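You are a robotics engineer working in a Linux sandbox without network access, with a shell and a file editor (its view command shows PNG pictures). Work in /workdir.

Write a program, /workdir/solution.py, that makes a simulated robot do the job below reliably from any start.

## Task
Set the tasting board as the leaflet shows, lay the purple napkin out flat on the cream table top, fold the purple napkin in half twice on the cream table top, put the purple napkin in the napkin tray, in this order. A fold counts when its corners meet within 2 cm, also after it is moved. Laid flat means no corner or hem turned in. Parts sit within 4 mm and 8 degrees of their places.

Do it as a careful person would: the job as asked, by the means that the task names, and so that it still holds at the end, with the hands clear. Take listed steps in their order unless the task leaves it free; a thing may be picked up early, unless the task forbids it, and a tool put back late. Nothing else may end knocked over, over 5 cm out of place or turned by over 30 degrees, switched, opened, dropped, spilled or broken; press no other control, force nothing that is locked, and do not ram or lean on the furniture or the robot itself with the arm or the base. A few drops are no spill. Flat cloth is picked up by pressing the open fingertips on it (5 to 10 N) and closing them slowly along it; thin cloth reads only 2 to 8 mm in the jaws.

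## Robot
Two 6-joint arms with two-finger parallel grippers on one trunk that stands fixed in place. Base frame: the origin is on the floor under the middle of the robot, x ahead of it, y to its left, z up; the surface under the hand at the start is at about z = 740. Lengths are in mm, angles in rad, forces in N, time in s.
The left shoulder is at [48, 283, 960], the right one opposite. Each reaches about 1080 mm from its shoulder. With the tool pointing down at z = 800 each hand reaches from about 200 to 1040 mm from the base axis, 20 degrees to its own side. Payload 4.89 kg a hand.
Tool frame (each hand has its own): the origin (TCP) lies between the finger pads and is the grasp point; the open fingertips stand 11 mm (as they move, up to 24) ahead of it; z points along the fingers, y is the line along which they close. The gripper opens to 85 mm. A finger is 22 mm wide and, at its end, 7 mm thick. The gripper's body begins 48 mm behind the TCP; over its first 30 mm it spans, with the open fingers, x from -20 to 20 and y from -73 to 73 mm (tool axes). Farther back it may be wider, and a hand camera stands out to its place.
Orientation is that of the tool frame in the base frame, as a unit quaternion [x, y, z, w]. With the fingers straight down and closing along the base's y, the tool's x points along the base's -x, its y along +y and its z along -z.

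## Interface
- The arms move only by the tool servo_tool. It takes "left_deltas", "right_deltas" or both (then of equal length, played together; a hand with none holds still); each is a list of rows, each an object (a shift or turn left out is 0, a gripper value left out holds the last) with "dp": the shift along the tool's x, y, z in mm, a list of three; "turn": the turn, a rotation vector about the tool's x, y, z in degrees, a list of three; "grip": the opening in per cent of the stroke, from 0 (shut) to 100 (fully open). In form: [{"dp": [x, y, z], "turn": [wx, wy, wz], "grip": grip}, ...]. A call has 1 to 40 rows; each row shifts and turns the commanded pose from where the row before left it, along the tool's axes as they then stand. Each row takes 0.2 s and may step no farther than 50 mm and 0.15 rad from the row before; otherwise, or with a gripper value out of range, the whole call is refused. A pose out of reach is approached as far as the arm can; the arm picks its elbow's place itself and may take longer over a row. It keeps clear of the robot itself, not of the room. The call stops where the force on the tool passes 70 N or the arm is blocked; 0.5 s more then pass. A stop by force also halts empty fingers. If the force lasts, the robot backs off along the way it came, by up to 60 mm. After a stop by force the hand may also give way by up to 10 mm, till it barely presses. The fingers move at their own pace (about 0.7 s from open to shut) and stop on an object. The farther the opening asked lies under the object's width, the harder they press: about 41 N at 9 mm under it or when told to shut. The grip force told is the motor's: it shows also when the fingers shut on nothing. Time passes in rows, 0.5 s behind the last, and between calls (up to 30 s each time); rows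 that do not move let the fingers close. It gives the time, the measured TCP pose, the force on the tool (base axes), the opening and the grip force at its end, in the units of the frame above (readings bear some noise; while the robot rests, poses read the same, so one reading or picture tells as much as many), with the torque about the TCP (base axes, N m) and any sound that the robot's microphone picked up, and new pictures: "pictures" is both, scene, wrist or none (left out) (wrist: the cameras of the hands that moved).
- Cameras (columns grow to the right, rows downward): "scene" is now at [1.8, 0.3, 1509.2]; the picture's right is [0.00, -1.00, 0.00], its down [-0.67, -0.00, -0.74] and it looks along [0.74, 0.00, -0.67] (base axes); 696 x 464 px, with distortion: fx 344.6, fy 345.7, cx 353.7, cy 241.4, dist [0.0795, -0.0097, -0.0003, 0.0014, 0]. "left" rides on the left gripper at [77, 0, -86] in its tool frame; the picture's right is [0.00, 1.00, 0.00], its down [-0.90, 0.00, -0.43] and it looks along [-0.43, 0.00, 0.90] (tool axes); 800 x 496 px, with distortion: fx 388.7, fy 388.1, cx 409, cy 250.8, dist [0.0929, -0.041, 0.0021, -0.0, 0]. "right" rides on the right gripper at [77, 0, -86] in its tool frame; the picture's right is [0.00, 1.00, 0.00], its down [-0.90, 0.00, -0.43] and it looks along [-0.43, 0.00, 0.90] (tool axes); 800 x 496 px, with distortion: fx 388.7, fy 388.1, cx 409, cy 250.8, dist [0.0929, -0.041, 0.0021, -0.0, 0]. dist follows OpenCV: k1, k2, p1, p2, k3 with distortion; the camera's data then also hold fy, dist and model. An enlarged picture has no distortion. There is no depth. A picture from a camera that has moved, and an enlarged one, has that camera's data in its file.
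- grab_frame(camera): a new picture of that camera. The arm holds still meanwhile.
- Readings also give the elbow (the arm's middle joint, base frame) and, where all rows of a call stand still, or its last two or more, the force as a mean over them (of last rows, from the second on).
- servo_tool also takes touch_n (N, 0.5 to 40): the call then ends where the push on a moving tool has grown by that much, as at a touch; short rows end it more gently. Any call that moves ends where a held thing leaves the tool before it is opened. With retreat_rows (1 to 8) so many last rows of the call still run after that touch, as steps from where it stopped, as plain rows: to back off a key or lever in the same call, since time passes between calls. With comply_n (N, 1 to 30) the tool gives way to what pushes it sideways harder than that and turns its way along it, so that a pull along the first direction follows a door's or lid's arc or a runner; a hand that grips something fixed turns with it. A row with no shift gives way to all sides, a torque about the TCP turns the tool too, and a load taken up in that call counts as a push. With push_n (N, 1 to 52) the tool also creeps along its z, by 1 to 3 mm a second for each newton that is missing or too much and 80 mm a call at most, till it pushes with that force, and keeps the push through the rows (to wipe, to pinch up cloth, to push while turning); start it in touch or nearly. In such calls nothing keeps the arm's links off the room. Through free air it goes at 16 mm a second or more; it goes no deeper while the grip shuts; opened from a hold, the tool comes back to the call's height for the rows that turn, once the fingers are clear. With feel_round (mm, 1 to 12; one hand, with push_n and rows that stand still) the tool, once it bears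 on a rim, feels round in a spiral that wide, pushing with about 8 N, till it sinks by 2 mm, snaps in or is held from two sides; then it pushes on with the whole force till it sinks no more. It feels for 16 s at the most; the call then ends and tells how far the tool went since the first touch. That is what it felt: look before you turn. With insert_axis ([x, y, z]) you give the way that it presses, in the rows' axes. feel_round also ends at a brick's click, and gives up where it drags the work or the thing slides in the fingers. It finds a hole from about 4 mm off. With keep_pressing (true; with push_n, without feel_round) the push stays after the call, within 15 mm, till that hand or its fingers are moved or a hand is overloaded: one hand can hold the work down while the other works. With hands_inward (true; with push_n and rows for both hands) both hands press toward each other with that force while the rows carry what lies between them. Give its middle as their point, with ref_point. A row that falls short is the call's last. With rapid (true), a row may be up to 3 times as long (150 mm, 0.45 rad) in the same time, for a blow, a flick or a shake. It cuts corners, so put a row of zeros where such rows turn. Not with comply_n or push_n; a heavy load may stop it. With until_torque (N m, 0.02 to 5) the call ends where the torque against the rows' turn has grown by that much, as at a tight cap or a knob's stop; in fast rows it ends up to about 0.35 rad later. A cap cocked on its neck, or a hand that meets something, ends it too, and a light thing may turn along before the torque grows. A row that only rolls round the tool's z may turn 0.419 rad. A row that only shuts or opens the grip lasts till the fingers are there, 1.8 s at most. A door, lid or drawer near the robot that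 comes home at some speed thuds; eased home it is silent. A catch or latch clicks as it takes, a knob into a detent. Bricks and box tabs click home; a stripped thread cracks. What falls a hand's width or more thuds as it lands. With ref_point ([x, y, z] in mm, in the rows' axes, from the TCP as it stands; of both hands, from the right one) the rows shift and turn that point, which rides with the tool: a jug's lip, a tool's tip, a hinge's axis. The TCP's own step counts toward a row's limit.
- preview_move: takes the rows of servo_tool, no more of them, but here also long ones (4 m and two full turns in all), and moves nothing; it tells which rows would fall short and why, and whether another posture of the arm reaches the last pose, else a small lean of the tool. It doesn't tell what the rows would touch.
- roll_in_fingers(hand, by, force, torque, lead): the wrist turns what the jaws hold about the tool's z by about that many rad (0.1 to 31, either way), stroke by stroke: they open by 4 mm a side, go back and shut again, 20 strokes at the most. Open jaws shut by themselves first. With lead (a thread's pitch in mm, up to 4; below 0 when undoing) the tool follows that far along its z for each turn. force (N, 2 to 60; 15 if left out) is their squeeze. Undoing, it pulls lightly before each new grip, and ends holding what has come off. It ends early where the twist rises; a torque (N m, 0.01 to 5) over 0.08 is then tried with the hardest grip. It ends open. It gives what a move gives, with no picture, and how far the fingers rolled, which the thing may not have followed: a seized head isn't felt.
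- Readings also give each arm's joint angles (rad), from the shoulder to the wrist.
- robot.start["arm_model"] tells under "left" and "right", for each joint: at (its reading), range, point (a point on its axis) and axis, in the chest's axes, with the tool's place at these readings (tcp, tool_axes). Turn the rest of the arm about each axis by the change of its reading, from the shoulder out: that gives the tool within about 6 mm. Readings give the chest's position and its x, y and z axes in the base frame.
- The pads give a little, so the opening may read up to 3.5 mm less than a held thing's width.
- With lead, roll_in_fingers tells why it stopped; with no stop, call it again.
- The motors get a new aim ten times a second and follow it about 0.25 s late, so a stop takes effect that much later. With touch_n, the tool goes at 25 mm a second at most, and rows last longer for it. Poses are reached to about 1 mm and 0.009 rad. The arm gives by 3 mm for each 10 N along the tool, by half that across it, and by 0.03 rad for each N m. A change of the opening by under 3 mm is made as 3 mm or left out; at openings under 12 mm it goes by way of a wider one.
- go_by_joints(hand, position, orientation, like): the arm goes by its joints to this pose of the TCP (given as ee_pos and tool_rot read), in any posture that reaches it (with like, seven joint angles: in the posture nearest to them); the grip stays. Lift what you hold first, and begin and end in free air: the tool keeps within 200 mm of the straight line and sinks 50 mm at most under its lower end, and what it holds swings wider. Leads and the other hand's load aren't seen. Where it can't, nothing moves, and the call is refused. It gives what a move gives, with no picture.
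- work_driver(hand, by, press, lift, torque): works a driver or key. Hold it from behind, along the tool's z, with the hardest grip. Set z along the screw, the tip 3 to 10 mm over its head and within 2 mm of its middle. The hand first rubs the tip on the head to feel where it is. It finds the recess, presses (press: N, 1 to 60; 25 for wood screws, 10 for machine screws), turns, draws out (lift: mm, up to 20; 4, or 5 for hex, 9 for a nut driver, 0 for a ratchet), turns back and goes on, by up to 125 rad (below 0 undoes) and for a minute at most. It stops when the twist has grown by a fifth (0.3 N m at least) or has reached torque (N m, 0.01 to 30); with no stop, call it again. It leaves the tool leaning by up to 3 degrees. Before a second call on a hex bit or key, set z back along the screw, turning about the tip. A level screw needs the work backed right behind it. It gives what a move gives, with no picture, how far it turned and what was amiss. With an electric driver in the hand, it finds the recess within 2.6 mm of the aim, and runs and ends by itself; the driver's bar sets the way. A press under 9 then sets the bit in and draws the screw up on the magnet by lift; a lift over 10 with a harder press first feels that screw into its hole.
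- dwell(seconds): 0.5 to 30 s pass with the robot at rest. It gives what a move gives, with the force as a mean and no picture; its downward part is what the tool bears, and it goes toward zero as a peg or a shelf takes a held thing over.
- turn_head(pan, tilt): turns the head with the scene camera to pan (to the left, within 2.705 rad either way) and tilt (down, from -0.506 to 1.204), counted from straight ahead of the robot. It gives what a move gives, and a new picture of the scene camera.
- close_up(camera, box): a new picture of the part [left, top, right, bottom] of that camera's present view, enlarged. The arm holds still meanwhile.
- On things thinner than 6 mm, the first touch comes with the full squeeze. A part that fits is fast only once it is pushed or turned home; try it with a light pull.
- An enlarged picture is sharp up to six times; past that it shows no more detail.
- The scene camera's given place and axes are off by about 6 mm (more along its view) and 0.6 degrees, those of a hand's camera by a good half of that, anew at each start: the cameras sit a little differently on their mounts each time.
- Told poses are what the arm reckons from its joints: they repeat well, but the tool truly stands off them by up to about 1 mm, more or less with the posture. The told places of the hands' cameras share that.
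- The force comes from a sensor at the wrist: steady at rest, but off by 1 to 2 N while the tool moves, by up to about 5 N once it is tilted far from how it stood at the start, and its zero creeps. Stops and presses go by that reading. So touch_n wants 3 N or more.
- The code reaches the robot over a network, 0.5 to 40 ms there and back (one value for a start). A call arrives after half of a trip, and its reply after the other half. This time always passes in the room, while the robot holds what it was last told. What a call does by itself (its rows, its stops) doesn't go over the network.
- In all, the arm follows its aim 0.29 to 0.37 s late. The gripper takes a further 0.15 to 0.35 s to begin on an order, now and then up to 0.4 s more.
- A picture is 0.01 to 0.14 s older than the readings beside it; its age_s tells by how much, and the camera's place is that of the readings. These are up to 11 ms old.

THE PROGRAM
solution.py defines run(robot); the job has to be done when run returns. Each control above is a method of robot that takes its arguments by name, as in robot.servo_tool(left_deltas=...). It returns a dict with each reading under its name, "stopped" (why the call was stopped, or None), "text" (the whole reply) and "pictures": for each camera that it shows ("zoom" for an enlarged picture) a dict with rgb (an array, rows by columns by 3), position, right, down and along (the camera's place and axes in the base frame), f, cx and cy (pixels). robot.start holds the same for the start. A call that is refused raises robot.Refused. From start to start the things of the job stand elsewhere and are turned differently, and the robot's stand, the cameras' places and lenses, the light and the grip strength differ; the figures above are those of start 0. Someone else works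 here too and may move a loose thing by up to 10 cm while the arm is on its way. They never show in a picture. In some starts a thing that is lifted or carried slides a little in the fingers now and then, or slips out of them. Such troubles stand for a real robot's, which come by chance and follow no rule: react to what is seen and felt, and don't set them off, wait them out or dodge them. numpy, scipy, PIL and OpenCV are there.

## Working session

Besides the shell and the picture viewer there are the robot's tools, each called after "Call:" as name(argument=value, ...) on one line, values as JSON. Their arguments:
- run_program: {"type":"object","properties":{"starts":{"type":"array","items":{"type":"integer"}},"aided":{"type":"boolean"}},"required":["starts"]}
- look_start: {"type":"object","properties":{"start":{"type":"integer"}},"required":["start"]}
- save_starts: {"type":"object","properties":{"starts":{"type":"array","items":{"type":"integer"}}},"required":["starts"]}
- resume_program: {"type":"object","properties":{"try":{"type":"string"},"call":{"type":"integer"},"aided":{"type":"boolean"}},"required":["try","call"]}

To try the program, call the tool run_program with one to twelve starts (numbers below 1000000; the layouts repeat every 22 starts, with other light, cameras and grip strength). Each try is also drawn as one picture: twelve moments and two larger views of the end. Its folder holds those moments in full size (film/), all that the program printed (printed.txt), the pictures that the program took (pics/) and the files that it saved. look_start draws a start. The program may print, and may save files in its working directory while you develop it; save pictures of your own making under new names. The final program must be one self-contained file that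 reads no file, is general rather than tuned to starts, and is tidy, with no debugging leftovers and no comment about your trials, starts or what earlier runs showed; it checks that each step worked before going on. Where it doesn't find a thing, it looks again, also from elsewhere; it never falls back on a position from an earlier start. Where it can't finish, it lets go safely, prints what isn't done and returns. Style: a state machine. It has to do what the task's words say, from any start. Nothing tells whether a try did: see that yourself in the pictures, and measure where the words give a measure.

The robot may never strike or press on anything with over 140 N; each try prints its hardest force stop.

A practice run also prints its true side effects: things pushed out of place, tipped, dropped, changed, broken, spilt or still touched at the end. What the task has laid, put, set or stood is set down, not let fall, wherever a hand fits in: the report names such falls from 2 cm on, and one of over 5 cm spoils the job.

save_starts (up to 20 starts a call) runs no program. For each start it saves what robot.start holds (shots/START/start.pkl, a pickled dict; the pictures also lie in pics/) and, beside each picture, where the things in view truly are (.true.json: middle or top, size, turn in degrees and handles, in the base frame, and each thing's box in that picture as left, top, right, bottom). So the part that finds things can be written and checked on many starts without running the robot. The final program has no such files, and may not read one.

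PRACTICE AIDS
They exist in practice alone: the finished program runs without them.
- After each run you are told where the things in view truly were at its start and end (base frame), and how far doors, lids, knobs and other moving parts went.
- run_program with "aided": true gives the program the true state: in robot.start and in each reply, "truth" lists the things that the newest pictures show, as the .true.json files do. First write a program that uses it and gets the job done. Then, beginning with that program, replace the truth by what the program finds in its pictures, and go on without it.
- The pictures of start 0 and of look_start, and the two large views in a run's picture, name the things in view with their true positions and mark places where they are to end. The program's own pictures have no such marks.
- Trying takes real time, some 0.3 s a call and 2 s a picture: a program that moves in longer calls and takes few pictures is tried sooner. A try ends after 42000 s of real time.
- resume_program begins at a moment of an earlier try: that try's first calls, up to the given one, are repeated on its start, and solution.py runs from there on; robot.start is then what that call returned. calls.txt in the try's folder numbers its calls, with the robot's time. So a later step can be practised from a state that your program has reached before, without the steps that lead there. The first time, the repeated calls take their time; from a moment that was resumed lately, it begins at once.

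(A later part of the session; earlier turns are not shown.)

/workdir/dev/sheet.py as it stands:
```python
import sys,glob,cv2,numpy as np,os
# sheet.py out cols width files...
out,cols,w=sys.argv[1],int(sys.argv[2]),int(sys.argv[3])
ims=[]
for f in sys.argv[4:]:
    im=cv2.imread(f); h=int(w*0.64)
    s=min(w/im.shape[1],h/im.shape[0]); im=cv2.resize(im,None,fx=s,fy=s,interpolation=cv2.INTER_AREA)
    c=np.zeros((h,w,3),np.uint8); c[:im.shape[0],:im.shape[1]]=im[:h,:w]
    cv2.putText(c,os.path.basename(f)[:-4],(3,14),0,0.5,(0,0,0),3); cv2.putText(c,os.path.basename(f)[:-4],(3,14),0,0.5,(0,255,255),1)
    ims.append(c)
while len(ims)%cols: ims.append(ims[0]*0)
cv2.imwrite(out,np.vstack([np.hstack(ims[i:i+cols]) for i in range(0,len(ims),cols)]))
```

```bash
cd /workdir; cat dev/naps.py; python3 dev/naps.py 027 0 191 35 30 41 70
```

```text
import sys,re,glob,numpy as np,itertools
for f in sorted(glob.glob('/workdir/runs/%s_*/log.txt'%sys.argv[1])):
    if sys.argv[2:] and f.split('start')[1].split('/')[0] not in sys.argv[2:]: continue
    L=open(f).read().split('\n'); print('==',f.split('/')[-2],[l for l in L if l.startswith('VAR')])
    on=False; st=''
    for l in L:
        if l.startswith('STATE'): st=l.split()[1]
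        if st=='fold_once': on=True
        if not on: continue
        if l.startswith('STATE') and st not in('inspect',): print(st)
        m=re.match(r'\s+NAP (.+?) (\[\[.*\]\]) (\S+) (\S+)',l)
        if m:
            c=np.array(eval(m[2])); o=float(m[3]); d=sorted(round(np.linalg.norm(a-b)) for a,b in itertools.combinations(c,2))
            print('   ',m[1],m[2].replace(' ',''),o,m[4],d[:2] if o>.4 else d[-3:])
        elif l.startswith(('DRAG','STOWED','SHEET')): print('   ',l)
== 027_start0 ['VAR 26 0']
fold_once
    look [[845,152,741],[846,-138,741],[553,-148,732],[566,142,726]] 0.99 746.0 [280, 290]
    scooped [[846,152,741],[846,-138,741],[551,-146,752],[565,137,745]] 1.0 752.0 [281, 283]
    over [[849,147,741],[844,-136,741],[834,-138,764],[825,143,749]] 0.49 764.0 [25, 26]
    DRAG [ 4.1 -3.1] far [844.4 847.4] depth [17.6 16.7]
    look [[851,153,741],[844,-136,741],[848,-139,741],[839,144,751]] 0.51 751.0 [5, 18]
    SHEET [143.1 152.5] [292.4 296.2] 6.15 4.6 area 0.51
turn_strip
    look [[587,-1,741],[877,1,741],[880,4,742],[597,-13,751]] 0.52 751.0 [4, 19]
    SHEET [293.3 293.7] [147.  141.8] 3.12 2.11 area 0.51
fold_again
    look [[551,2,731],[839,2,741],[842,6,742],[556,-11,746]] 0.52 747.0 [5, 20]
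    scooped [[550,2,752],[839,2,741],[841,6,742],[560,-12,748]] 0.52 755.0 [5, 18]
    over [[826,5,772],[841,1,741],[845,5,742],[824,-8,758]] 0.26 772.0 [29, 35, 36]
    DRAG [2.6 1.1] far [842.2 843.2] depth [16.7 15.4]
    look [[853,4,755],[846,1,741],[849,5,741],[847,-6,742]] 0.26 755.0 [15, 16, 17]
    SHEET [145.9 143.5] [147.6 147.9] 1.71 1.98 area 0.25
turn_square
    look [[649,-144,755],[656,-140,741],[653,-144,741],[655,-133,742]] 0.26 755.0 [15, 16, 18]
    SHEET [150.3 148.5] [149.3 147.8] 2.51 1.82 area 0.26
stow
    look [[543,-146,734],[556,-141,728],[554,-145,726],[554,-134,730]] 0.26 755.0 [14, 15, 17]
    look [[547,-145,740],[559,-140,731],[556,-144,730],[557,-133,733]] 0.27 755.0 [13, 16, 17]
    scooped [[545,-144,747],[553,-139,737],[549,-142,737],[552,-132,739]] 0.27 759.0 [11, 14, 16]
    in tray [[655,321,762],[657,329,747],[653,325,752],[663,332,752]] 0.25 777.0 [12, 17, 17]
check_tray
    look [[651,320,758],[655,326,745],[651,322,746],[660,329,747]] 0.26 759.0 [12, 15, 17]
    STOWED [152.8 151. ] [152.1 149.4] 4.24 1.61 [ 0.2 -7.1] -21.14
tidy_up
== 027_start191 ['VAR 22 0']
fold_once
    look [[844,148,747],[840,-141,741],[551,-148,727],[553,143,730]] 0.96 750.0 [289, 289]
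    scooped [[839,146,747],[832,-145,741],[549,-144,752],[549,130,752]] 0.93 758.0 [274, 283]
    over [[849,145,746],[832,-144,741],[826,-137,768],[832,133,769]] 0.48 769.0 [29, 31]
    DRAG [0.7 0. ] far [846.1 839.8] depth [17.7 18.5]
    look [[851,146,741],[831,-145,741],[852,-141,744],[854,139,747]] 0.51 755.0 [10, 22]
    SHEET [138.8 147.4] [290.9 297.7] 4.29 6.01 area 0.51
turn_strip
    look [[589,-2,741],[883,-14,741],[879,8,744],[593,3,741]] 0.52 755.0 [6, 23]
    SHEET [294.1 296.7] [139.1 143.5] 3.71 9.84 area 0.52
fold_again
    look [[548,0,734],[841,-6,741],[836,16,744],[552,4,735]] 0.5 755.0 [6, 23]
    scooped [[549,0,753],[840,-6,741],[835,15,744],[549,3,754]] 0.51 755.0 [3, 22]
    over [[823,2,773],[845,-6,741],[842,14,741],[823,5,770]] 0.26 773.0 [38, 39, 40]
    DRAG [6.1 2.5] far [841.4 844. ] depth [18.4 18.4]
    look [[849,6,749],[850,-7,741],[847,14,741],[851,7,749]] 0.26 765.0 [15, 16, 21]
    SHEET [145.2 141.8] [154.6 149.7] 6.37 2.33 area 0.26
turn_square
    look [[648,-138,749],[647,-124,741],[649,-145,741],[646,-139,748]] 0.27 764.0 [16, 17, 21]
    SHEET [146.9 145. ] [143.4 154.1] 7.04 2.29 area 0.26
stow
    look [[550,-140,743],[551,-125,732],[553,-146,733],[548,-140,741]] 0.27 763.0 [18, 19, 21]
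    scooped [[550,-140,749],[547,-122,739],[550,-146,735],[547,-140,749]] 0.26 764.0 [21, 21, 25]
    in tray [[834,266,766],[826,283,758],[826,262,750],[831,267,766]] 0.25 776.0 [19, 20, 22]
check_tray
    look [[828,264,755],[821,281,746],[824,261,746],[824,265,755]] 0.26 764.0 [19, 20, 20]
    STOWED [149.1 148.5] [151.4 154. ] 6.95 2.71 [2.1 0.7] -25.79
tidy_up
tidy_up
== 027_start30 ['VAR 26 1']
fold_once
    look [[843,172,741],[838,-117,741],[553,-123,724],[553,167,728]] 0.97 745.0 [286, 289]
    scooped [[840,174,741],[835,-117,741],[546,-120,751],[549,155,752]] 0.96 754.0 [275, 289]
    over [[845,175,741],[841,-114,741],[827,-107,773],[824,157,768]] 0.5 773.0 [36, 39]
    DRAG [4.2 0.5] far [839.3 841.7] depth [18.5 19.5]
    look [[849,175,741],[847,-114,741],[852,-113,748],[847,162,752]] 0.52 755.0 [9, 17]
    SHEET [142.  144.5] [291.6 298. ] 2.25 5.55 area 0.52
turn_strip
    look [[884,16,741],[592,20,741],[590,17,742],[870,16,746]] 0.5 753.0 [4, 15]
    SHEET [297.1 293.9] [139.2 144.5] 2.46 4.34 area 0.51
fold_again
    look [[841,7,741],[552,21,735],[549,17,737],[828,8,746]] 0.5 753.0 [5, 14]
    scooped [[841,7,741],[552,20,751],[548,18,754],[828,8,746]] 0.5 754.0 [5, 14]
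    over [[846,9,741],[822,14,770],[823,13,773],[837,9,742]] 0.24 773.0 [34, 38, 40]
    DRAG [1.8 4.1] far [845.6 841.5] depth [16.9 18.4]
    look [[849,9,741],[844,12,754],[850,11,752],[840,9,742]] 0.24 764.0 [13, 14, 14]
    SHEET [145.3 137.1] [146.  147.7] 2.92 1.43 area 0.25
turn_square
    look [[650,164,741],[654,161,752],[648,162,749],[660,163,742]] 0.26 763.0 [12, 12, 14]
    SHEET [146.5 151.6] [149.  150.6] 5.03 3.3 area 0.26
stow
    look [[546,164,729],[546,162,742],[540,162,735],[553,163,735]] 0.25 763.0 [10, 13, 13]
    look [[550,164,737],[553,162,750],[546,162,746],[559,163,741]] 0.25 763.0 [11, 13, 14]
    scooped [[546,162,739],[552,160,753],[544,161,749],[555,162,741]] 0.25 763.0 [13, 14, 15]
    in tray [[784,459,754],[795,470,768],[787,464,768],[790,465,751]] 0.25 776.0 [17, 18, 21]
check_tray
    look [[780,457,746],[787,467,758],[779,461,755],[785,464,747]] 0.26 764.0 [10, 12, 17]
    STOWED [149.5 151.5] [149.9 149.9] 7.35 2.26 [1.5 1.2] -24.8
tidy_up
== 027_start35 ['VAR 26 0']
fold_once
    look [[843,83,741],[831,-200,741],[552,-214,733],[551,76,729]] 0.99 746.0 [279, 283]
    scooped [[843,83,741],[831,-200,741],[552,-214,750],[548,74,752]] 0.99 752.0 [279, 283]
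    over [[849,83,741],[831,-200,741],[831,-208,765],[828,76,768]] 0.51 768.0 [25, 35]
    DRAG [5.3 3.6] far [843.6 842.8] depth [19.4 15. ]
    look [[850,83,741],[835,-200,741],[850,-210,741],[851,77,742]] 0.52 749.0 [6, 18]
    SHEET [150.6 146.3] [291.  297.9] 5.86 4.73 area 0.51
turn_strip
    look [[581,-26,741],[864,-41,741],[874,-27,741],[586,-26,742]] 0.49 748.0 [5, 17]
    SHEET [291.4 295.6] [144.9 147.4] 4.21 2.24 area 0.51
fold_again
    look [[548,-27,731],[830,-39,741],[841,-25,741],[551,-27,736]] 0.5 748.0 [6, 18]
    scooped [[548,-27,753],[829,-39,741],[840,-25,741],[552,-28,752]] 0.5 753.0 [4, 18]
    over [[822,-26,773],[834,-39,740],[843,-25,746],[822,-26,767]] 0.26 773.0 [32, 34, 37]
    DRAG [7.8 5.4] far [839.4 842.7] depth [16.6 18. ]
    over [[829,-28,773],[837,-39,740],[845,-25,747],[829,-28,767]] 0.25 773.0 [30, 31, 36]
    DRAG [2.5 3.1] far [847.2 848. ] depth [16.6 18. ]
    look [[857,-27,743],[839,-40,740],[850,-26,741],[856,-29,742]] 0.26 756.0 [18, 20, 22]
    SHEET [140.8 144.3] [147.4 150.2] 2.4 2.19 area 0.25
turn_square
    look [[640,-175,743],[657,-161,740],[646,-175,741],[640,-172,742]] 0.26 756.0 [18, 20, 22]
    SHEET [145.7 149.4] [150.4 147. ] 2.73 2.13 area 0.26
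stow
    look [[547,-172,732],[563,-161,729],[554,-172,732],[548,-169,730]] 0.26 756.0 [15, 17, 20]
    scooped [[543,-172,746],[557,-160,734],[550,-171,741],[544,-168,743]] 0.26 758.0 [15, 18, 22]
    in tray [[752,219,770],[761,229,746],[749,221,757],[753,222,767]] 0.25 777.0 [18, 24, 28]
check_tray
    look [[741,223,750],[763,230,745],[744,223,746],[743,225,749]] 0.26 761.0 [20, 21, 24]
    STOWED [149.6 149.5] [152.9 151.1] 3.27 2.24 [ 4.9 -1.6] -21.71
tidy_up
== 027_start41 ['VAR 26 1']
fold_once
    look [[846,155,741],[838,-134,741],[550,-134,726],[554,159,732]] 0.98 745.0 [288, 289]
    look [[845,160,741],[843,-129,741],[551,-135,732],[554,159,732]] 1.0 744.0 [289, 291]
    scooped [[845,160,741],[843,-129,741],[551,-133,750],[553,159,751]] 1.0 751.0 [289, 292]
    over [[846,160,741],[843,-129,741],[828,-130,764],[826,159,764]] 0.51 765.0 [27, 30]
    DRAG [5. 2.] far [838.9 841.6] depth [16. 17.]
    look [[846,160,741],[843,-129,741],[845,-132,742],[839,161,742]] 0.5 753.0 [4, 7]
    SHEET [139.5 146.3] [291.7 296.4] 3.18 3.6 area 0.51
turn_strip
    look [[883,12,741],[591,4,741],[589,2,742],[883,16,742]] 0.51 748.0 [3, 4]
    SHEET [294.9 292.4] [140.8 144.5] 2.47 3.38 area 0.51
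fold_again
    look [[843,6,741],[553,10,730],[551,9,730],[842,10,742]] 0.5 749.0 [2, 4]
    scooped [[843,6,741],[554,10,749],[550,9,751],[842,10,742]] 0.5 753.0 [4, 5]
    over [[843,6,741],[821,10,767],[822,9,769],[844,9,741]] 0.25 771.0 [35, 35, 36]
    DRAG [5. 4.] far [841.7 839.7] depth [16.7 16.8]
    look [[843,5,741],[839,7,745],[844,7,743],[844,9,742]] 0.25 757.0 [5, 6, 6]
    SHEET [146.  144.9] [148. 152.] 3.76 1.66 area 0.26
turn_square
    look [[646,156,741],[650,154,745],[645,154,743],[646,152,742]] 0.26 754.0 [5, 5, 6]
    SHEET [145.3 142.5] [148.1 149.2] 3.67 1.89 area 0.25
stow
    look [[549,155,721],[549,152,731],[546,153,726],[548,151,724]] 0.24 752.0 [6, 7, 10]
    scooped [[542,151,733],[546,151,747],[541,151,745],[541,148,739]] 0.24 763.0 [10, 12, 15]
    in tray [[654,374,771],[661,378,774],[658,377,775],[656,371,773]] 0.25 780.0 [7, 9, 9]
check_tray
    look [[646,370,746],[651,373,749],[646,371,748],[646,367,746]] 0.26 771.0 [5, 7, 8]
    STOWED [147.1 147.8] [151.8 149.4] 8.5 3.59 [ 0.4 -0.4] -28.01
tidy_up
== 027_start70 ['VAR 22 1']
fold_once
    look [[548,74,726],[552,-213,736],[835,-220,741],[838,71,741]] 0.95 745.0 [283, 287]
    scooped [[548,72,753],[552,-212,751],[835,-220,741],[838,71,741]] 0.97 753.0 [283, 284]
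    over [[823,67,769],[822,-212,765],[842,-220,741],[841,70,741]] 0.5 769.0 [32, 33]
    DRAG [4.1 6.3] far [838.4 836.3] depth [18.9 17.8]
    look [[847,71,741],[844,-214,742],[846,-219,741],[845,70,741]] 0.49 748.0 [2, 5]
    SHEET [140.2 139.6] [283.5 295.8] 1.25 6.3 area 0.5
turn_strip
    look [[587,-24,741],[875,-35,742],[881,-33,741],[589,-24,741]] 0.5 747.0 [2, 6]
    SHEET [287.3 295.7] [141.2 141.8] 2.76 5.49 area 0.5
fold_again
    look [[547,-29,731],[836,-28,742],[841,-26,741],[550,-30,729]] 0.5 746.0 [4, 5]
    scooped [[546,-28,754],[835,-29,742],[840,-27,741],[548,-29,752]] 0.5 754.0 [3, 5]
    over [[819,-24,771],[838,-28,742],[843,-26,741],[819,-25,771]] 0.25 773.0 [35, 38, 38]
    DRAG [7.4 2.4] far [835.7 844. ] depth [16.5 17.3]
    over [[827,-23,772],[843,-29,742],[848,-27,741],[826,-24,772]] 0.26 773.0 [35, 38, 38]
    DRAG [4.  1.8] far [843.1 846.4] depth [16.5 17.3]
    look [[856,-22,745],[845,-30,742],[850,-28,741],[853,-22,748]] 0.26 755.0 [10, 13, 14]
    SHEET [142.4 143. ] [148.1 146.8] 2.69 1.75 area 0.25
turn_square
    look [[642,-174,743],[653,-167,742],[648,-168,741],[645,-174,747]] 0.26 754.0 [9, 12, 13]
    SHEET [150.3 147.8] [147.7 149. ] 3.2 2.19 area 0.26
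stow
    look [[544,-171,740],[556,-164,740],[552,-166,734],[547,-172,744]] 0.27 754.0 [13, 13, 14]
    scooped [[542,-170,745],[554,-163,741],[549,-165,737],[546,-171,748]] 0.27 757.0 [13, 13, 14]
    in tray [[786,154,765],[789,163,756],[788,159,754],[791,154,766]] 0.25 775.0 [13, 13, 14]
check_tray
    look [[776,149,748],[781,159,747],[780,156,746],[780,150,752]] 0.27 760.0 [8, 10, 11]
    STOWED [153.  153.8] [151.5 151.2] 4.8 2.28 [-0.7  2.1] -24.97
tidy_up
tidy_up
```

```bash
cd /workdir; for s in 35 191 0 30; do echo == $s; grep -n -E "STATE|SHEET|NAP|PIC|HEM|EDGE" runs/027_start$s/log.txt | sed -n '/make_room/,/turn_strip/p' | cut -c1-200 | tail -32; ls runs/027_start$s/pics | tail -60 | tr '\n' ' '; done; cat dev/dbg.py; cat src/c_look.py
```

```text
== 35
594:   NAP look [[875, 78, 741], [863, -199, 741], [584, -218, 742], [582, 75, 741]] 1.0 747.0
595:SHEET [293.8 293.1] [286.5 292.9] 10.44 4.29 area 1.01
596:STATE spread
597:HEM [583.1  73.3] [ 583.1 -218.3] 294
598:STATE lay_out
612:   NAP scooped [[845, 78, 741], [828, -201, 741], [550, -213, 752], [552, 76, 750]] 0.99 752.0
616:   NAP lay [[575, 74, 741], [596, -211, 749], [855, -213, 766], [853, 77, 762]] 0.97 766.0
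619:STATE inspect
623:   NAP look [[579, 73, 741], [600, -211, 749], [882, -213, 741], [874, 76, 741]] 1.0 749.0
624:SHEET [298.  293.7] [288.5 293.9] 12.57 5.0 area 1.02
625:STATE spread
626:HEM [579.6  71.3] [ 601.  -221.6] 302
627:STATE lay_out
641:   NAP scooped [[550, 82, 747], [560, -197, 747], [841, -214, 741], [844, 78, 741]] 0.99 752.0
645:   NAP lay [[854, 82, 760], [852, -196, 753], [583, -223, 741], [570, 70, 741]] 0.97 767.0
648:STATE inspect
652:   NAP look [[867, 83, 741], [863, -198, 741], [583, -223, 741], [571, 71, 741]] 1.0 747.0
653:SHEET [297.9 293.3] [289.2 296.4] 10.87 3.49 area 1.02
654:STATE draw_back
661:STATE inspect
665:   NAP look [[901, 84, 741], [896, -199, 741], [617, -222, 741], [604, 70, 741]] 1.0 747.0
666:SHEET [297.6 292.6] [290.9 294.1] 10.92 3.31 area 1.02
667:STATE fold_once
668:EDGE [-60.6   1.4] -2.19
678:   NAP look [[843, 83, 741], [831, -200, 741], [552, -214, 733], [551, 76, 729]] 0.99 746.0
679:EDGE [ 0.7 -1.6] -0.8
688:   NAP scooped [[843, 83, 741], [831, -200, 741], [552, -214, 750], [548, 74, 752]] 0.99 752.0
691:   NAP over [[849, 83, 741], [831, -200, 741], [831, -208, 765], [828, 76, 768]] 0.51 768.0
699:STATE inspect
703:   NAP look [[850, 83, 741], [835, -200, 741], [850, -210, 741], [851, 77, 742]] 0.52 749.0
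704:SHEET [150.6 146.3] [291.  297.9] 5.86 4.73 area 0.51
705:STATE turn_strip
460_scene.json 460_scene.png 463_scene.json 463_scene.png 468_left.json 468_left.png 481_scene.json 481_scene.png 484_scene.json 484_scene.png 489_left.json 489_left.png 498_left.json 498_left.png 508_left.json 508_left.png 516_scene.json 516_scene.png 518_scene.json 518_scene.png 519_left.json 519_left.png 520_right.json 520_right.png 525_left.json 525_left.png 533_left.json 533_left.png 542_left.json 542_left.png 550_scene.json 550_scene.png 552_scene.json 552_scene.png 553_left.json 553_left.png 554_right.json 554_right.png 556_scene.json 556_scene.png 557_left.json 557_left.png 558_right.json 558_right.png 563_left.json 563_left.png 571_left.json 571_left.png 578_left.json 578_left.png 587_scene.json 587_scene.png 590_left.json 590_left.png 592_scene.json 592_scene.png 596_left.json 596_left.png 597_left.json 597_left.png == 191
638:STATE spread
639:HEM [674.4 203.7] [712.7  25.2] 238
640:STATE straighten_hem
646:STATE inspect
650:   NAP look [[817, 188, 741], [795, -39, 741], [595, -146, 741], [598, 147, 741]] 0.7 785.0
651:SHEET [217.9 284.6] [230.1 295.4] 7.91 39.8 area 0.71
652:STATE spread
653:HEM [599. 146.] [ 595.4 -142.5] 294
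654:STATE lay_out
668:   NAP scooped [[817, 165, 741], [759, -68, 741], [541, -136, 756], [540, 131, 757]] 0.78 771.0
672:   NAP lay [[598, 164, 741], [609, -124, 757], [857, -133, 775], [858, 130, 778]] 0.87 778.0
675:STATE inspect
679:   NAP look [[600, 164, 741], [612, -124, 757], [888, -136, 747], [892, 142, 741]] 0.96 757.0
680:SHEET [291.  281.1] [282.4 293.5] 11.91 6.31 area 0.99
681:STATE spread
682:HEM [601.5 163.2] [ 617.9 -128. ] 298
683:STATE lay_out
699:   NAP scooped [[547, 144, 752], [550, -134, 752], [832, -155, 746], [837, 128, 741]] 0.95 754.0
703:   NAP lay [[854, 145, 768], [855, -133, 766], [589, -162, 747], [581, 130, 750]] 0.96 768.0
706:STATE inspect
710:   NAP look [[881, 146, 748], [884, -142, 741], [591, -157, 747], [589, 135, 750]] 0.99 750.0
711:SHEET [297.5 292.3] [290.6 292.4] 4.08 5.52 area 1.02
712:STATE fold_once
713:EDGE [-39.3   5.8] -1.03
723:   NAP look [[844, 148, 747], [840, -141, 741], [551, -148, 727], [553, 143, 730]] 0.96 750.0
724:EDGE [1.7 0.6] 0.21
733:   NAP scooped [[839, 146, 747], [832, -145, 741], [549, -144, 752], [549, 130, 752]] 0.93 758.0
736:   NAP over [[849, 145, 746], [832, -144, 741], [826, -137, 768], [832, 133, 769]] 0.48 769.0
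744:STATE inspect
748:   NAP look [[851, 146, 741], [831, -145, 741], [852, -141, 744], [854, 139, 747]] 0.51 755.0
749:SHEET [138.8 147.4] [290.9 297.7] 4.29 6.01 area 0.51
750:STATE turn_strip
458_left.json 458_left.png 467_left.json 467_left.png 480_scene.json 480_scene.png 483_scene.json 483_scene.png 488_left.json 488_left.png 503_scene.json 503_scene.png 506_scene.json 506_scene.png 511_left.json 511_left.png 520_left.json 520_left.png 529_scene.json 529_scene.png 531_scene.json 531_scene.png 532_left.json 532_left.png 533_right.json 533_right.png 538_left.json 538_left.png 546_left.json 546_left.png 555_left.json 555_left.png 563_scene.json 563_scene.png 565_scene.json 565_scene.png 566_left.json 566_left.png 567_right.json 567_right.png 572_left.json 572_left.png 580_left.json 580_left.png 587_left.json 587_left.png 596_scene.json 596_scene.png 599_left.json 599_left.png 601_scene.json 601_scene.png 605_left.json 605_left.png 606_left.json 606_left.png 609_right.json 609_right.png 617_right.json 617_right.png == 0
1180:STATE spread
1181:HEM [625.1 155.3] [603.9 -61.9] 220
1182:STATE straighten_hem
1188:STATE inspect
1192:   NAP look [[855, 26, 756], [783, -39, 741], [599, -132, 742], [597, 150, 743]] 0.59 782.0
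1193:SHEET [272.5 254.9] [116.7 286.8] 13.06 29.47 area 0.62
1194:STATE spread
1195:HEM [599.5 149.5] [ 600.  -128.4] 281
1196:STATE lay_out
1210:   NAP scooped [[824, 61, 741], [780, -50, 741], [553, -137, 751], [560, 125, 746]] 0.7 774.0
1214:   NAP lay [[584, 156, 741], [585, -135, 742], [855, -136, 766], [853, 126, 754]] 0.93 769.0
1217:STATE inspect
1221:   NAP look [[586, 156, 741], [587, -135, 742], [879, -136, 741], [869, 132, 750]] 0.96 751.0
1222:SHEET [293.9 289.5] [275.4 291.4] 9.72 11.17 area 0.98
1223:STATE spread
1224:HEM [589.6 155.3] [ 589.3 -133.1] 291
1225:STATE lay_out
1239:   NAP scooped [[549, 143, 753], [547, -140, 753], [840, -150, 741], [830, 127, 750]] 0.96 753.0
1243:   NAP lay [[857, 143, 769], [857, -140, 770], [584, -152, 742], [584, 143, 741]] 0.96 770.0
1246:STATE inspect
1250:   NAP look [[884, 146, 741], [883, -143, 741], [586, -151, 742], [589, 143, 741]] 1.0 747.0
1251:SHEET [295.5 298. ] [293.2 292.6] 5.78 3.61 area 1.02
1252:STATE fold_once
1253:EDGE [-36.9   3.9] 0.57
1263:   NAP look [[845, 152, 741], [846, -138, 741], [553, -148, 732], [566, 142, 726]] 0.99 746.0
1264:EDGE [ 0.9 -1.3] -0.12
1273:   NAP scooped [[846, 152, 741], [846, -138, 741], [551, -146, 752], [565, 137, 745]] 1.0 752.0
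1276:   NAP over [[849, 147, 741], [844, -136, 741], [834, -138, 764], [825, 143, 749]] 0.49 764.0
1284:STATE inspect
1288:   NAP look [[851, 153, 741], [844, -136, 741], [848, -139, 741], [839, 144, 751]] 0.51 751.0
1289:SHEET [143.1 152.5] [292.4 296.2] 6.15 4.6 area 0.51
1290:STATE turn_strip
834_left.json 834_left.png 843_left.json 843_left.png 851_left.json 851_left.png 865_scene.json 865_scene.png 868_scene.json 868_scene.png 873_left.json 873_left.png 886_scene.json 886_scene.png 889_scene.json 889_scene.png 894_left.json 894_left.png 903_left.json 903_left.png 911_scene.json 911_scene.png 913_scene.json 913_scene.png 914_left.json 914_left.png 915_right.json 915_right.png 920_left.json 920_left.png 929_left.json 929_left.png 937_left.json 937_left.png 945_scene.json 945_scene.png 947_scene.json 947_scene.png 948_left.json 948_left.png 949_right.json 949_right.png 954_left.json 954_left.png 962_left.json 962_left.png 970_left.json 970_left.png 978_left.json 978_left.png 986_scene.json 986_scene.png 989_left.json 989_left.png 991_scene.json 991_scene.png 995_left.json 995_left.png 996_left.json 996_left.png == 30
534:STATE spread
535:HEM [750.5 133.3] [695.  -35.8] 249
536:STATE straighten_hem
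542:STATE inspect
546:   NAP look [[867, 79, 741], [815, -35, 741], [601, -126, 741], [597, 161, 742]] 0.63 779.0
547:SHEET [280.  283.2] [146.4 292.8] 18.99 27.9 area 0.66
548:STATE spread
549:HEM [598.6 158.4] [ 601.1 -125.9] 288
550:STATE lay_out
566:   NAP scooped [[834, 143, 741], [768, -58, 741], [549, -118, 753], [547, 158, 750]] 0.75 768.0
570:   NAP lay [[584, 181, 741], [594, -109, 751], [856, -116, 767], [856, 153, 770]] 0.93 770.0
573:STATE inspect
577:   NAP look [[585, 181, 741], [596, -108, 751], [878, -116, 748], [880, 161, 741]] 0.96 753.0
578:SHEET [296.4 293.3] [281.7 291.9] 9.75 8.5 area 1.0
579:STATE spread
580:HEM [586.2 176. ] [ 598.1 -112.3] 292
581:STATE lay_out
595:   NAP scooped [[547, 165, 754], [549, -117, 752], [834, -131, 748], [841, 149, 741]] 0.96 754.0
599:   NAP lay [[856, 163, 771], [856, -116, 767], [585, -131, 743], [584, 160, 746]] 0.96 771.0
602:STATE inspect
606:   NAP look [[882, 168, 741], [879, -120, 741], [588, -129, 744], [588, 161, 746]] 1.0 748.0
607:SHEET [290.4 294.3] [289.5 290.3] 6.05 3.67 area 1.02
608:STATE fold_once
609:EDGE [-39.   4.] -0.07
619:   NAP look [[843, 172, 741], [838, -117, 741], [553, -123, 724], [553, 167, 728]] 0.97 745.0
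620:EDGE [ 2.  -0.5] 0.29
629:   NAP scooped [[840, 174, 741], [835, -117, 741], [546, -120, 751], [549, 155, 752]] 0.96 754.0
632:   NAP over [[845, 175, 741], [841, -114, 741], [827, -107, 773], [824, 157, 768]] 0.5 773.0
640:STATE inspect
644:   NAP look [[849, 175, 741], [847, -114, 741], [852, -113, 748], [847, 162, 752]] 0.52 755.0
645:SHEET [142.  144.5] [291.6 298. ] 2.25 5.55 area 0.52
646:STATE turn_strip
397_left.json 397_left.png 399_left.json 399_left.png 408_left.json 408_left.png 424_scene.json 424_scene.png 427_scene.json 427_scene.png 432_left.json 432_left.png 446_scene.json 446_scene.png 449_scene.json 449_scene.png 454_left.json 454_left.png 463_left.json 463_left.png 472_scene.json 472_scene.png 474_scene.json 474_scene.png 475_left.json 475_left.png 476_right.json 476_right.png 481_left.json 481_left.png 490_left.json 490_left.png 499_left.json 499_left.png 507_scene.json 507_scene.png 509_scene.json 509_scene.png 510_left.json 510_left.png 511_right.json 511_right.png 516_left.json 516_left.png 524_left.json 524_left.png 533_left.json 533_left.png 541_left.json 541_left.png 549_scene.json 549_scene.png 552_left.json 552_left.png 554_scene.json 554_scene.png 558_left.json 558_left.png 559_left.json 559_left.png 

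# ---- debugging harness (not part of the final program)
import time, pickle, traceback
np.set_printoptions(precision=1, suppress=True, linewidth=200)
LOG=open('log.txt','w'); T0=time.time()
def log(*a): print(*[np.round(x,2) if isinstance(x,float) else x for x in a],file=LOG,flush=True)
class Spy:
    def __init__(s,robot):
        s.r=robot; s.start=robot.start; s.Refused=robot.Refused; s.n=0; s.rec=[]; s.truth={}; s.note('start',{},robot.start)
    def note(s,name,kw,L):
        T=L.get('truth') or []
        if T:
            s.now=T
            for nm in set(t['name'] for t in T):
                new=[t for t in T if t['name']==nm]
                s.truth[nm]=new
        if L.get('pictures'): s.rec.append(dict(n=s.n,cams=list(L['pictures']),**{k:v for k,v in L.items() if k not in('pictures','text','arm_model')}))
        if name in('servo_tool','dwell'):
            hs=[h for h in HANDS if h+'_deltas' in kw] or HANDS
            log(' #%d t%.1f w%.0f'%(s.n,L['time_s'],time.time()-T0),*['%s%s F%s w%.1f g%.0f'%(h[0],L[h+'_ee_pos'],L[h+'_force'],L[h+'_grip_width'],L[h+'_grasp_force']) for h in hs],*[k for k in kw if 'deltas' not in k],(L['stopped'] or '')[:70],*[l[:140] for l in L['text'].split('\n') if any(w in l for w in('reach','clear of','short','sound','thud','click'))])
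        elif name!='start': log(' #%d'%s.n,name,kw.get('camera',''))
    def __getattr__(s,name):
        f=getattr(s.r,name)
        def g(**kw):
            s.n+=1; L=f(**kw)
            s.note(name,kw,L)
            return L
        return g
_Arms=Arms
class Arms(_Arms):
    def __init__(s,robot):
        global SPY
        SPY=Spy(robot); _Arms.__init__(s,SPY)
def tr(name,key='centre'): return [t for t in SPY.truth.get(name,[]) if key in t]
def trpose(t): return np.array([*t['centre'][:2],t['yaw']],float)
def I(a): return np.round(a).astype(int).tolist()
WAYS=(((-160, 185, 10), (-160, 120, 15), (-95, 55, 25), (-12, 30, 30), (42, 9, 30)),((-112, 175, 10), (-100, 132, 12), (-45, 88, 20), (5, 48, 27), (33, 22, 30), (42, 9, 30)))
VARIANT=dict(overhang=24,way=WAYS[0])
def debug_stray(sign):
    for t in getattr(SPY,'now',[]):
        if t['name']=='name sign' and sign is not None and length(sign.centre-t['centre'])<40: log('   TRUE',t['centre'],t['yaw'],t['tilt'],t['foot_top_z'],'err',sign.centre-t['centre'],'yaw',round(heading(sign.axes[0])),'tilt',round(np.degrees(np.arccos(sign.axes[2,2]))))
def debug_napkin(outline,tag='look'):
    for t in getattr(SPY,'now',[]):
        if t['name']=='purple napkin': log('   NAP',tag,I(t['own_corners']),t['lies_open'],t['top_z'])
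def debug_hands(tag):
    SPY.grab_frame(camera='scene'); debug_napkin(None,tag)
def debug_start(job,state): return state
def debug_end(job):
    pickle.dump(SPY.rec,open('rec.pkl','wb')); log('END',time.time()-T0)
_run=run
def run(robot):
    try: _run(robot)
    except Exception:
        log(traceback.format_exc()); print(traceback.format_exc()[-600:]); debug_end(None)


# ------------------------------------------------------------------ seeing the napkin

class Sheet(namedtuple("Sheet", "corners lack bulge")):
    """A four-sided outline. Its corners run far left, near left, near right, far right.

    lack is the most by which the cloth falls short of a corner, bulge how far it strays from a side.
    """

    @property
    def centre(self):
        return self.corners.mean(0)

    @property
    def near(self):
        return self.corners[1:3]

    @property
    def far(self):
        return self.corners[[0, 3]]

    @property
    def depths(self):
        return length(self.far - self.near)

    @property
    def widths(self):
        return length(self.corners[[0, 1]] - self.corners[[3, 2]])

    def misfit(self, depth, width):
        return abs(np.r_[self.depths - depth, self.widths - width]).max()

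    def folded_to(self, depth, width):
        """Tells whether the outline is that of a fold of this size whose corners meet."""
        shares = np.r_[self.depths / depth, self.widths / width]
        return shares.min() > 0.87 and shares.max() < 1.085 and self.lack < 25


def table_front(view, guess, y):
    """The x of the table's front edge beside this y, or None."""
    xs = guess + np.arange(-24, 24, 0.5)
    pixels = view.pixels(raised(np.stack(np.meshgrid(xs, y + np.arange(-300, 301, 5)), -1), TABLE))
    light = view.read(view.light, pixels, np.nan)
    rise = np.nan_to_num(light[:, 8:] - light[:, :-8])
    clear = (rise.max(1) > 0.15) & (light[:, -1] > 0.6) & (view.read(view.mask("purple"), pixels).max(1) == 0)
    if clear.sum() < 8:
        return None
    weights = np.maximum(rise[clear] - 0.6 * rise[clear].max(1)[:, None], 0)
    return np.median(weights @ xs[4:-4] / weights.sum(1))


def cloth_outline(view, around, z=TABLE + 2):
    """The outline of the purple cloth on the level z, anticlockwise in steps of 1 mm, or None."""
    steps = np.arange(-330.0, 330.0)
    grid = np.stack(np.meshgrid(steps, steps, indexing="ij"), -1) + around[:2]
    tint = view.saturation * (along(view.hue) @ along(np.mean(HUES["purple"][:2])))
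    purple = view.mask("purple")
    if purple.sum() < 300:
        return None
    inside = view.read(cv2.dilate(np.uint8(purple), np.ones((5, 5))) * tint, view.pixels(raised(grid, z)))
    inside = cv2.morphologyEx(np.uint8(inside > 0.4 * np.median(tint[purple])), cv2.MORPH_CLOSE, np.ones((3, 3)))
    contours = cv2.findContours(inside, cv2.RETR_EXTERNAL, cv2.CHAIN_APPROX_NONE)[0]
    cells = max(contours, key=cv2.contourArea, default=np.zeros((1, 1, 2), np.int32))[:, 0]
    if cv2.contourArea(cells) < 5000:
        return None
    outline = grid[cells[:, 1], cells[:, 0]]
    outline = np.mean([np.roll(outline, shift, 0) for shift in range(-2, 3)], 0)
    way = np.r_[0, np.cumsum(length(np.diff(outline, axis=0)))]
    outline = np.stack([np.interp(np.arange(0, way[-1]), way, part) for part in outline.T], 1)
    return outline if cv2.contourArea(np.float32(outline), oriented=True) > 0 else outline[::-1]


def far_edge(view, tip, side):
    """The x at which the cloth on the table ends ahead of a fingertip that rests on it, or None."""
    xs, ys = tip[0] + np.arange(-15, 100, 0.5), tip[1] + side * np.arange(-70, 12, 2)
    pixels = view.pixels(raised(np.stack(np.meshgrid(xs, ys), -1), TABLE + 1))
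    purple, visible = view.read(view.mask("purple"), pixels) > 0.5, view.visible(pixels)
    lasts = np.where(purple, np.arange(len(xs)), -1)[:, :-6].max(1)
    clear = (lasts > 0) & visible[np.arange(len(ys)), lasts + 6]
    log("FAR", clear.sum(), (xs[lasts] - tip[0])[clear][::4]) #DBG
    return np.median(xs[lasts[clear]]) if clear.sum() >= 5 else None


def in_full_view(view, outline, z):
    """Tells whether the view shows what lies all round the outline."""
    return len(outline) > 0 and view.visible(view.pixels(raised(outline[::4, None] + circle(6)[::6], z))).all()


def straight_part(points):
    """Middle, direction and greatest deviation of the line through points."""
    middle = points.mean(0)
    direction = np.linalg.svd(points - middle, full_matrices=False)[2][0]
    direction *= np.sign(direction @ (points[-1] - points[0]))
    return middle, direction, abs((points - middle) @ turned(direction, 90)).max()


def crossing(first, second):
    """Where two lines, each a point and a direction, meet."""
    steps = np.linalg.lstsq(np.c_[first[1], -second[1]], second[0] - first[0], rcond=None)[0]
    return first[0] + steps[0] * first[1]


def four_sided(outline):
    yaw = wrap(cv2.minAreaRect(np.float32(outline))[2], 90)
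    rings = [np.roll(outline, -np.argmax(outline @ diagonal), 0) for diagonal in along(yaw + np.arange(45, 360, 90))]
    corners = np.array([crossing(straight_part(ring[-85:-22]), straight_part(ring[22:85])) for ring in rings])
    corners = np.clip(corners, outline.min(0) - 100, outline.max(0) + 100)
    away = length(outline[:, None] - corners)
    strays = length(outline[::3, None] - traced(corners, 2)).min(1)
    return Sheet(corners, away.min(0).max(), strays[away[::3].min(1) > 22].max(initial=0))


def near_hem(outline):
    """The stretch of the outline, from left to right, that looks most like a whole hem facing the robot."""
    bends, turns = (wrap(heading(np.roll(outline, -span, 0) - outline) - heading(outline - np.roll(outline, span, 0)))
                    for span in (12, 35))
    tips = np.flatnonzero((bends > 18) & (bends == np.max([np.roll(bends, i) for i in range(-10, 11)], 0)))
    options = [(-np.inf, np.roll(outline, 100 - outline[:, 0].argmin(), 0)[:200])]
    for first, last in permutations(tips, 2):
        steps = (first + np.arange((last - first) % len(outline) + 1)) % len(outline)
        arc = outline[steps]
        if 90 < len(arc) < NAPKIN + 35 and length(arc[-1] - arc[0]) > 80:
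            hull = np.int32(np.sort(cv2.convexHull(np.float32(arc), returnPoints=False).ravel()))
            hull = np.unique(np.r_[0, hull, len(arc) - 1])
            dent = max(((arc[a:b + 1] - arc[a]) @ turned(unit(arc[b] - arc[a]), 90)).max() for a, b in zip(hull, hull[1:]))
            options.append((min(len(arc), NAPKIN) + np.minimum(bends[[first, last]], 80).sum()
                            - 7 * max(dent - 7, 0) - 3.5 * max(turns[steps[55:-55]].max(initial=0) - 62, 0)
                            + 170 * unit(arc[0] - arc[-1])[1], arc))
    return max(options, key=lambda option: option[0])[1]


def inward(outline, tip):
    """The way from a tip of the outline into the cloth."""
    ring = np.roll(outline, -length(outline - tip).argmin(), 0)
    return turned(unit(ring[14] - ring[-14]), 90)
```

```bash
cd /workdir; python3 dev/sheet.py /tmp/a.png 2 800 runs/027_start35/pics/498_left.png runs/027_start35/pics/508_left.png runs/027_start35/pics/525_left.png runs/027_start191/pics/511_left.png runs/027_start191/pics/520_left.png runs/027_start191/pics/538_left.png; grep -n "def see_napkin" -A45 src/f_job.py
```

```text
202:    def see_napkin(self, around=None, z=TABLE + 2):
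203-        """Look straight down on the napkin; gives its whole outline."""
204-        around = np.array([self.front + NAPKIN / 2, self.lane]) if around is None else around
205-        self.arms.park("right")
206-        for _ in range(4):
207-            above = within_reach("left", hand_pose(around - [60, 0], TABLE + 360))
208-            self.arms.travel({"left": above}, TABLE + 200, grip=STROKE)
209-            view = self.arms.look("left")
210-            outline = cloth_outline(view, around, z)
211-            debug_napkin(outline) #DBG
212-            if outline is None:
213-                self.survey()
214-                around = self.heap.mean(0)
215-            elif in_full_view(view, outline[outline[:, 0] > self.front + 15], z):
216-                seen = table_front(view, self.front, around[1])
217-                return outline + [0 if seen is None else self.front - seen, 0]
218-            else:
219-                around = np.maximum(outline.mean(0) + [40, 0], [self.front + NAPKIN / 2, -np.inf])
220-        raise Stuck("the napkin is not in full view")
221-
222-    def see_drag(self, hand, expected):
223-        """How far the far edge of the cloth under a hand lies beyond the expected x."""
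224-        seen = far_edge(self.arms.look(hand), self.arms.pose(hand).tip, SIDE[hand])
225-        return 0.0 if seen is None else seen - expected
226-
227-    def see_tray(self, hand):
228-        view = self.arms.look(hand)
229-        view.hidden |= cv2.dilate(np.uint8(view.mask("purple")), np.ones((9, 9)))
230-        tray = find_tray([view], self.table)
231-        if tray is not None:
232-            self.tray = tray
233-        return tray is not None
234-
235-
236-class BoardWork:
237-    """The states that set the tasting board. Each returns the next state."""
238-
239-    HOLDS = sorted((Hold(*parts) for parts in product(HANDS[::-1], WEBS, TILTS)),
240-                   key=lambda hold: abs(hold.tilt) + 0.2 * abs(hold.web))
241-
242-    def survey(self):
243-        self.count("look over the table", 12)
244-        self.scene.survey()
245-        return self.next_on_board if self.orders else self.read_leaflet
246-
247-    def read_leaflet(self):
```

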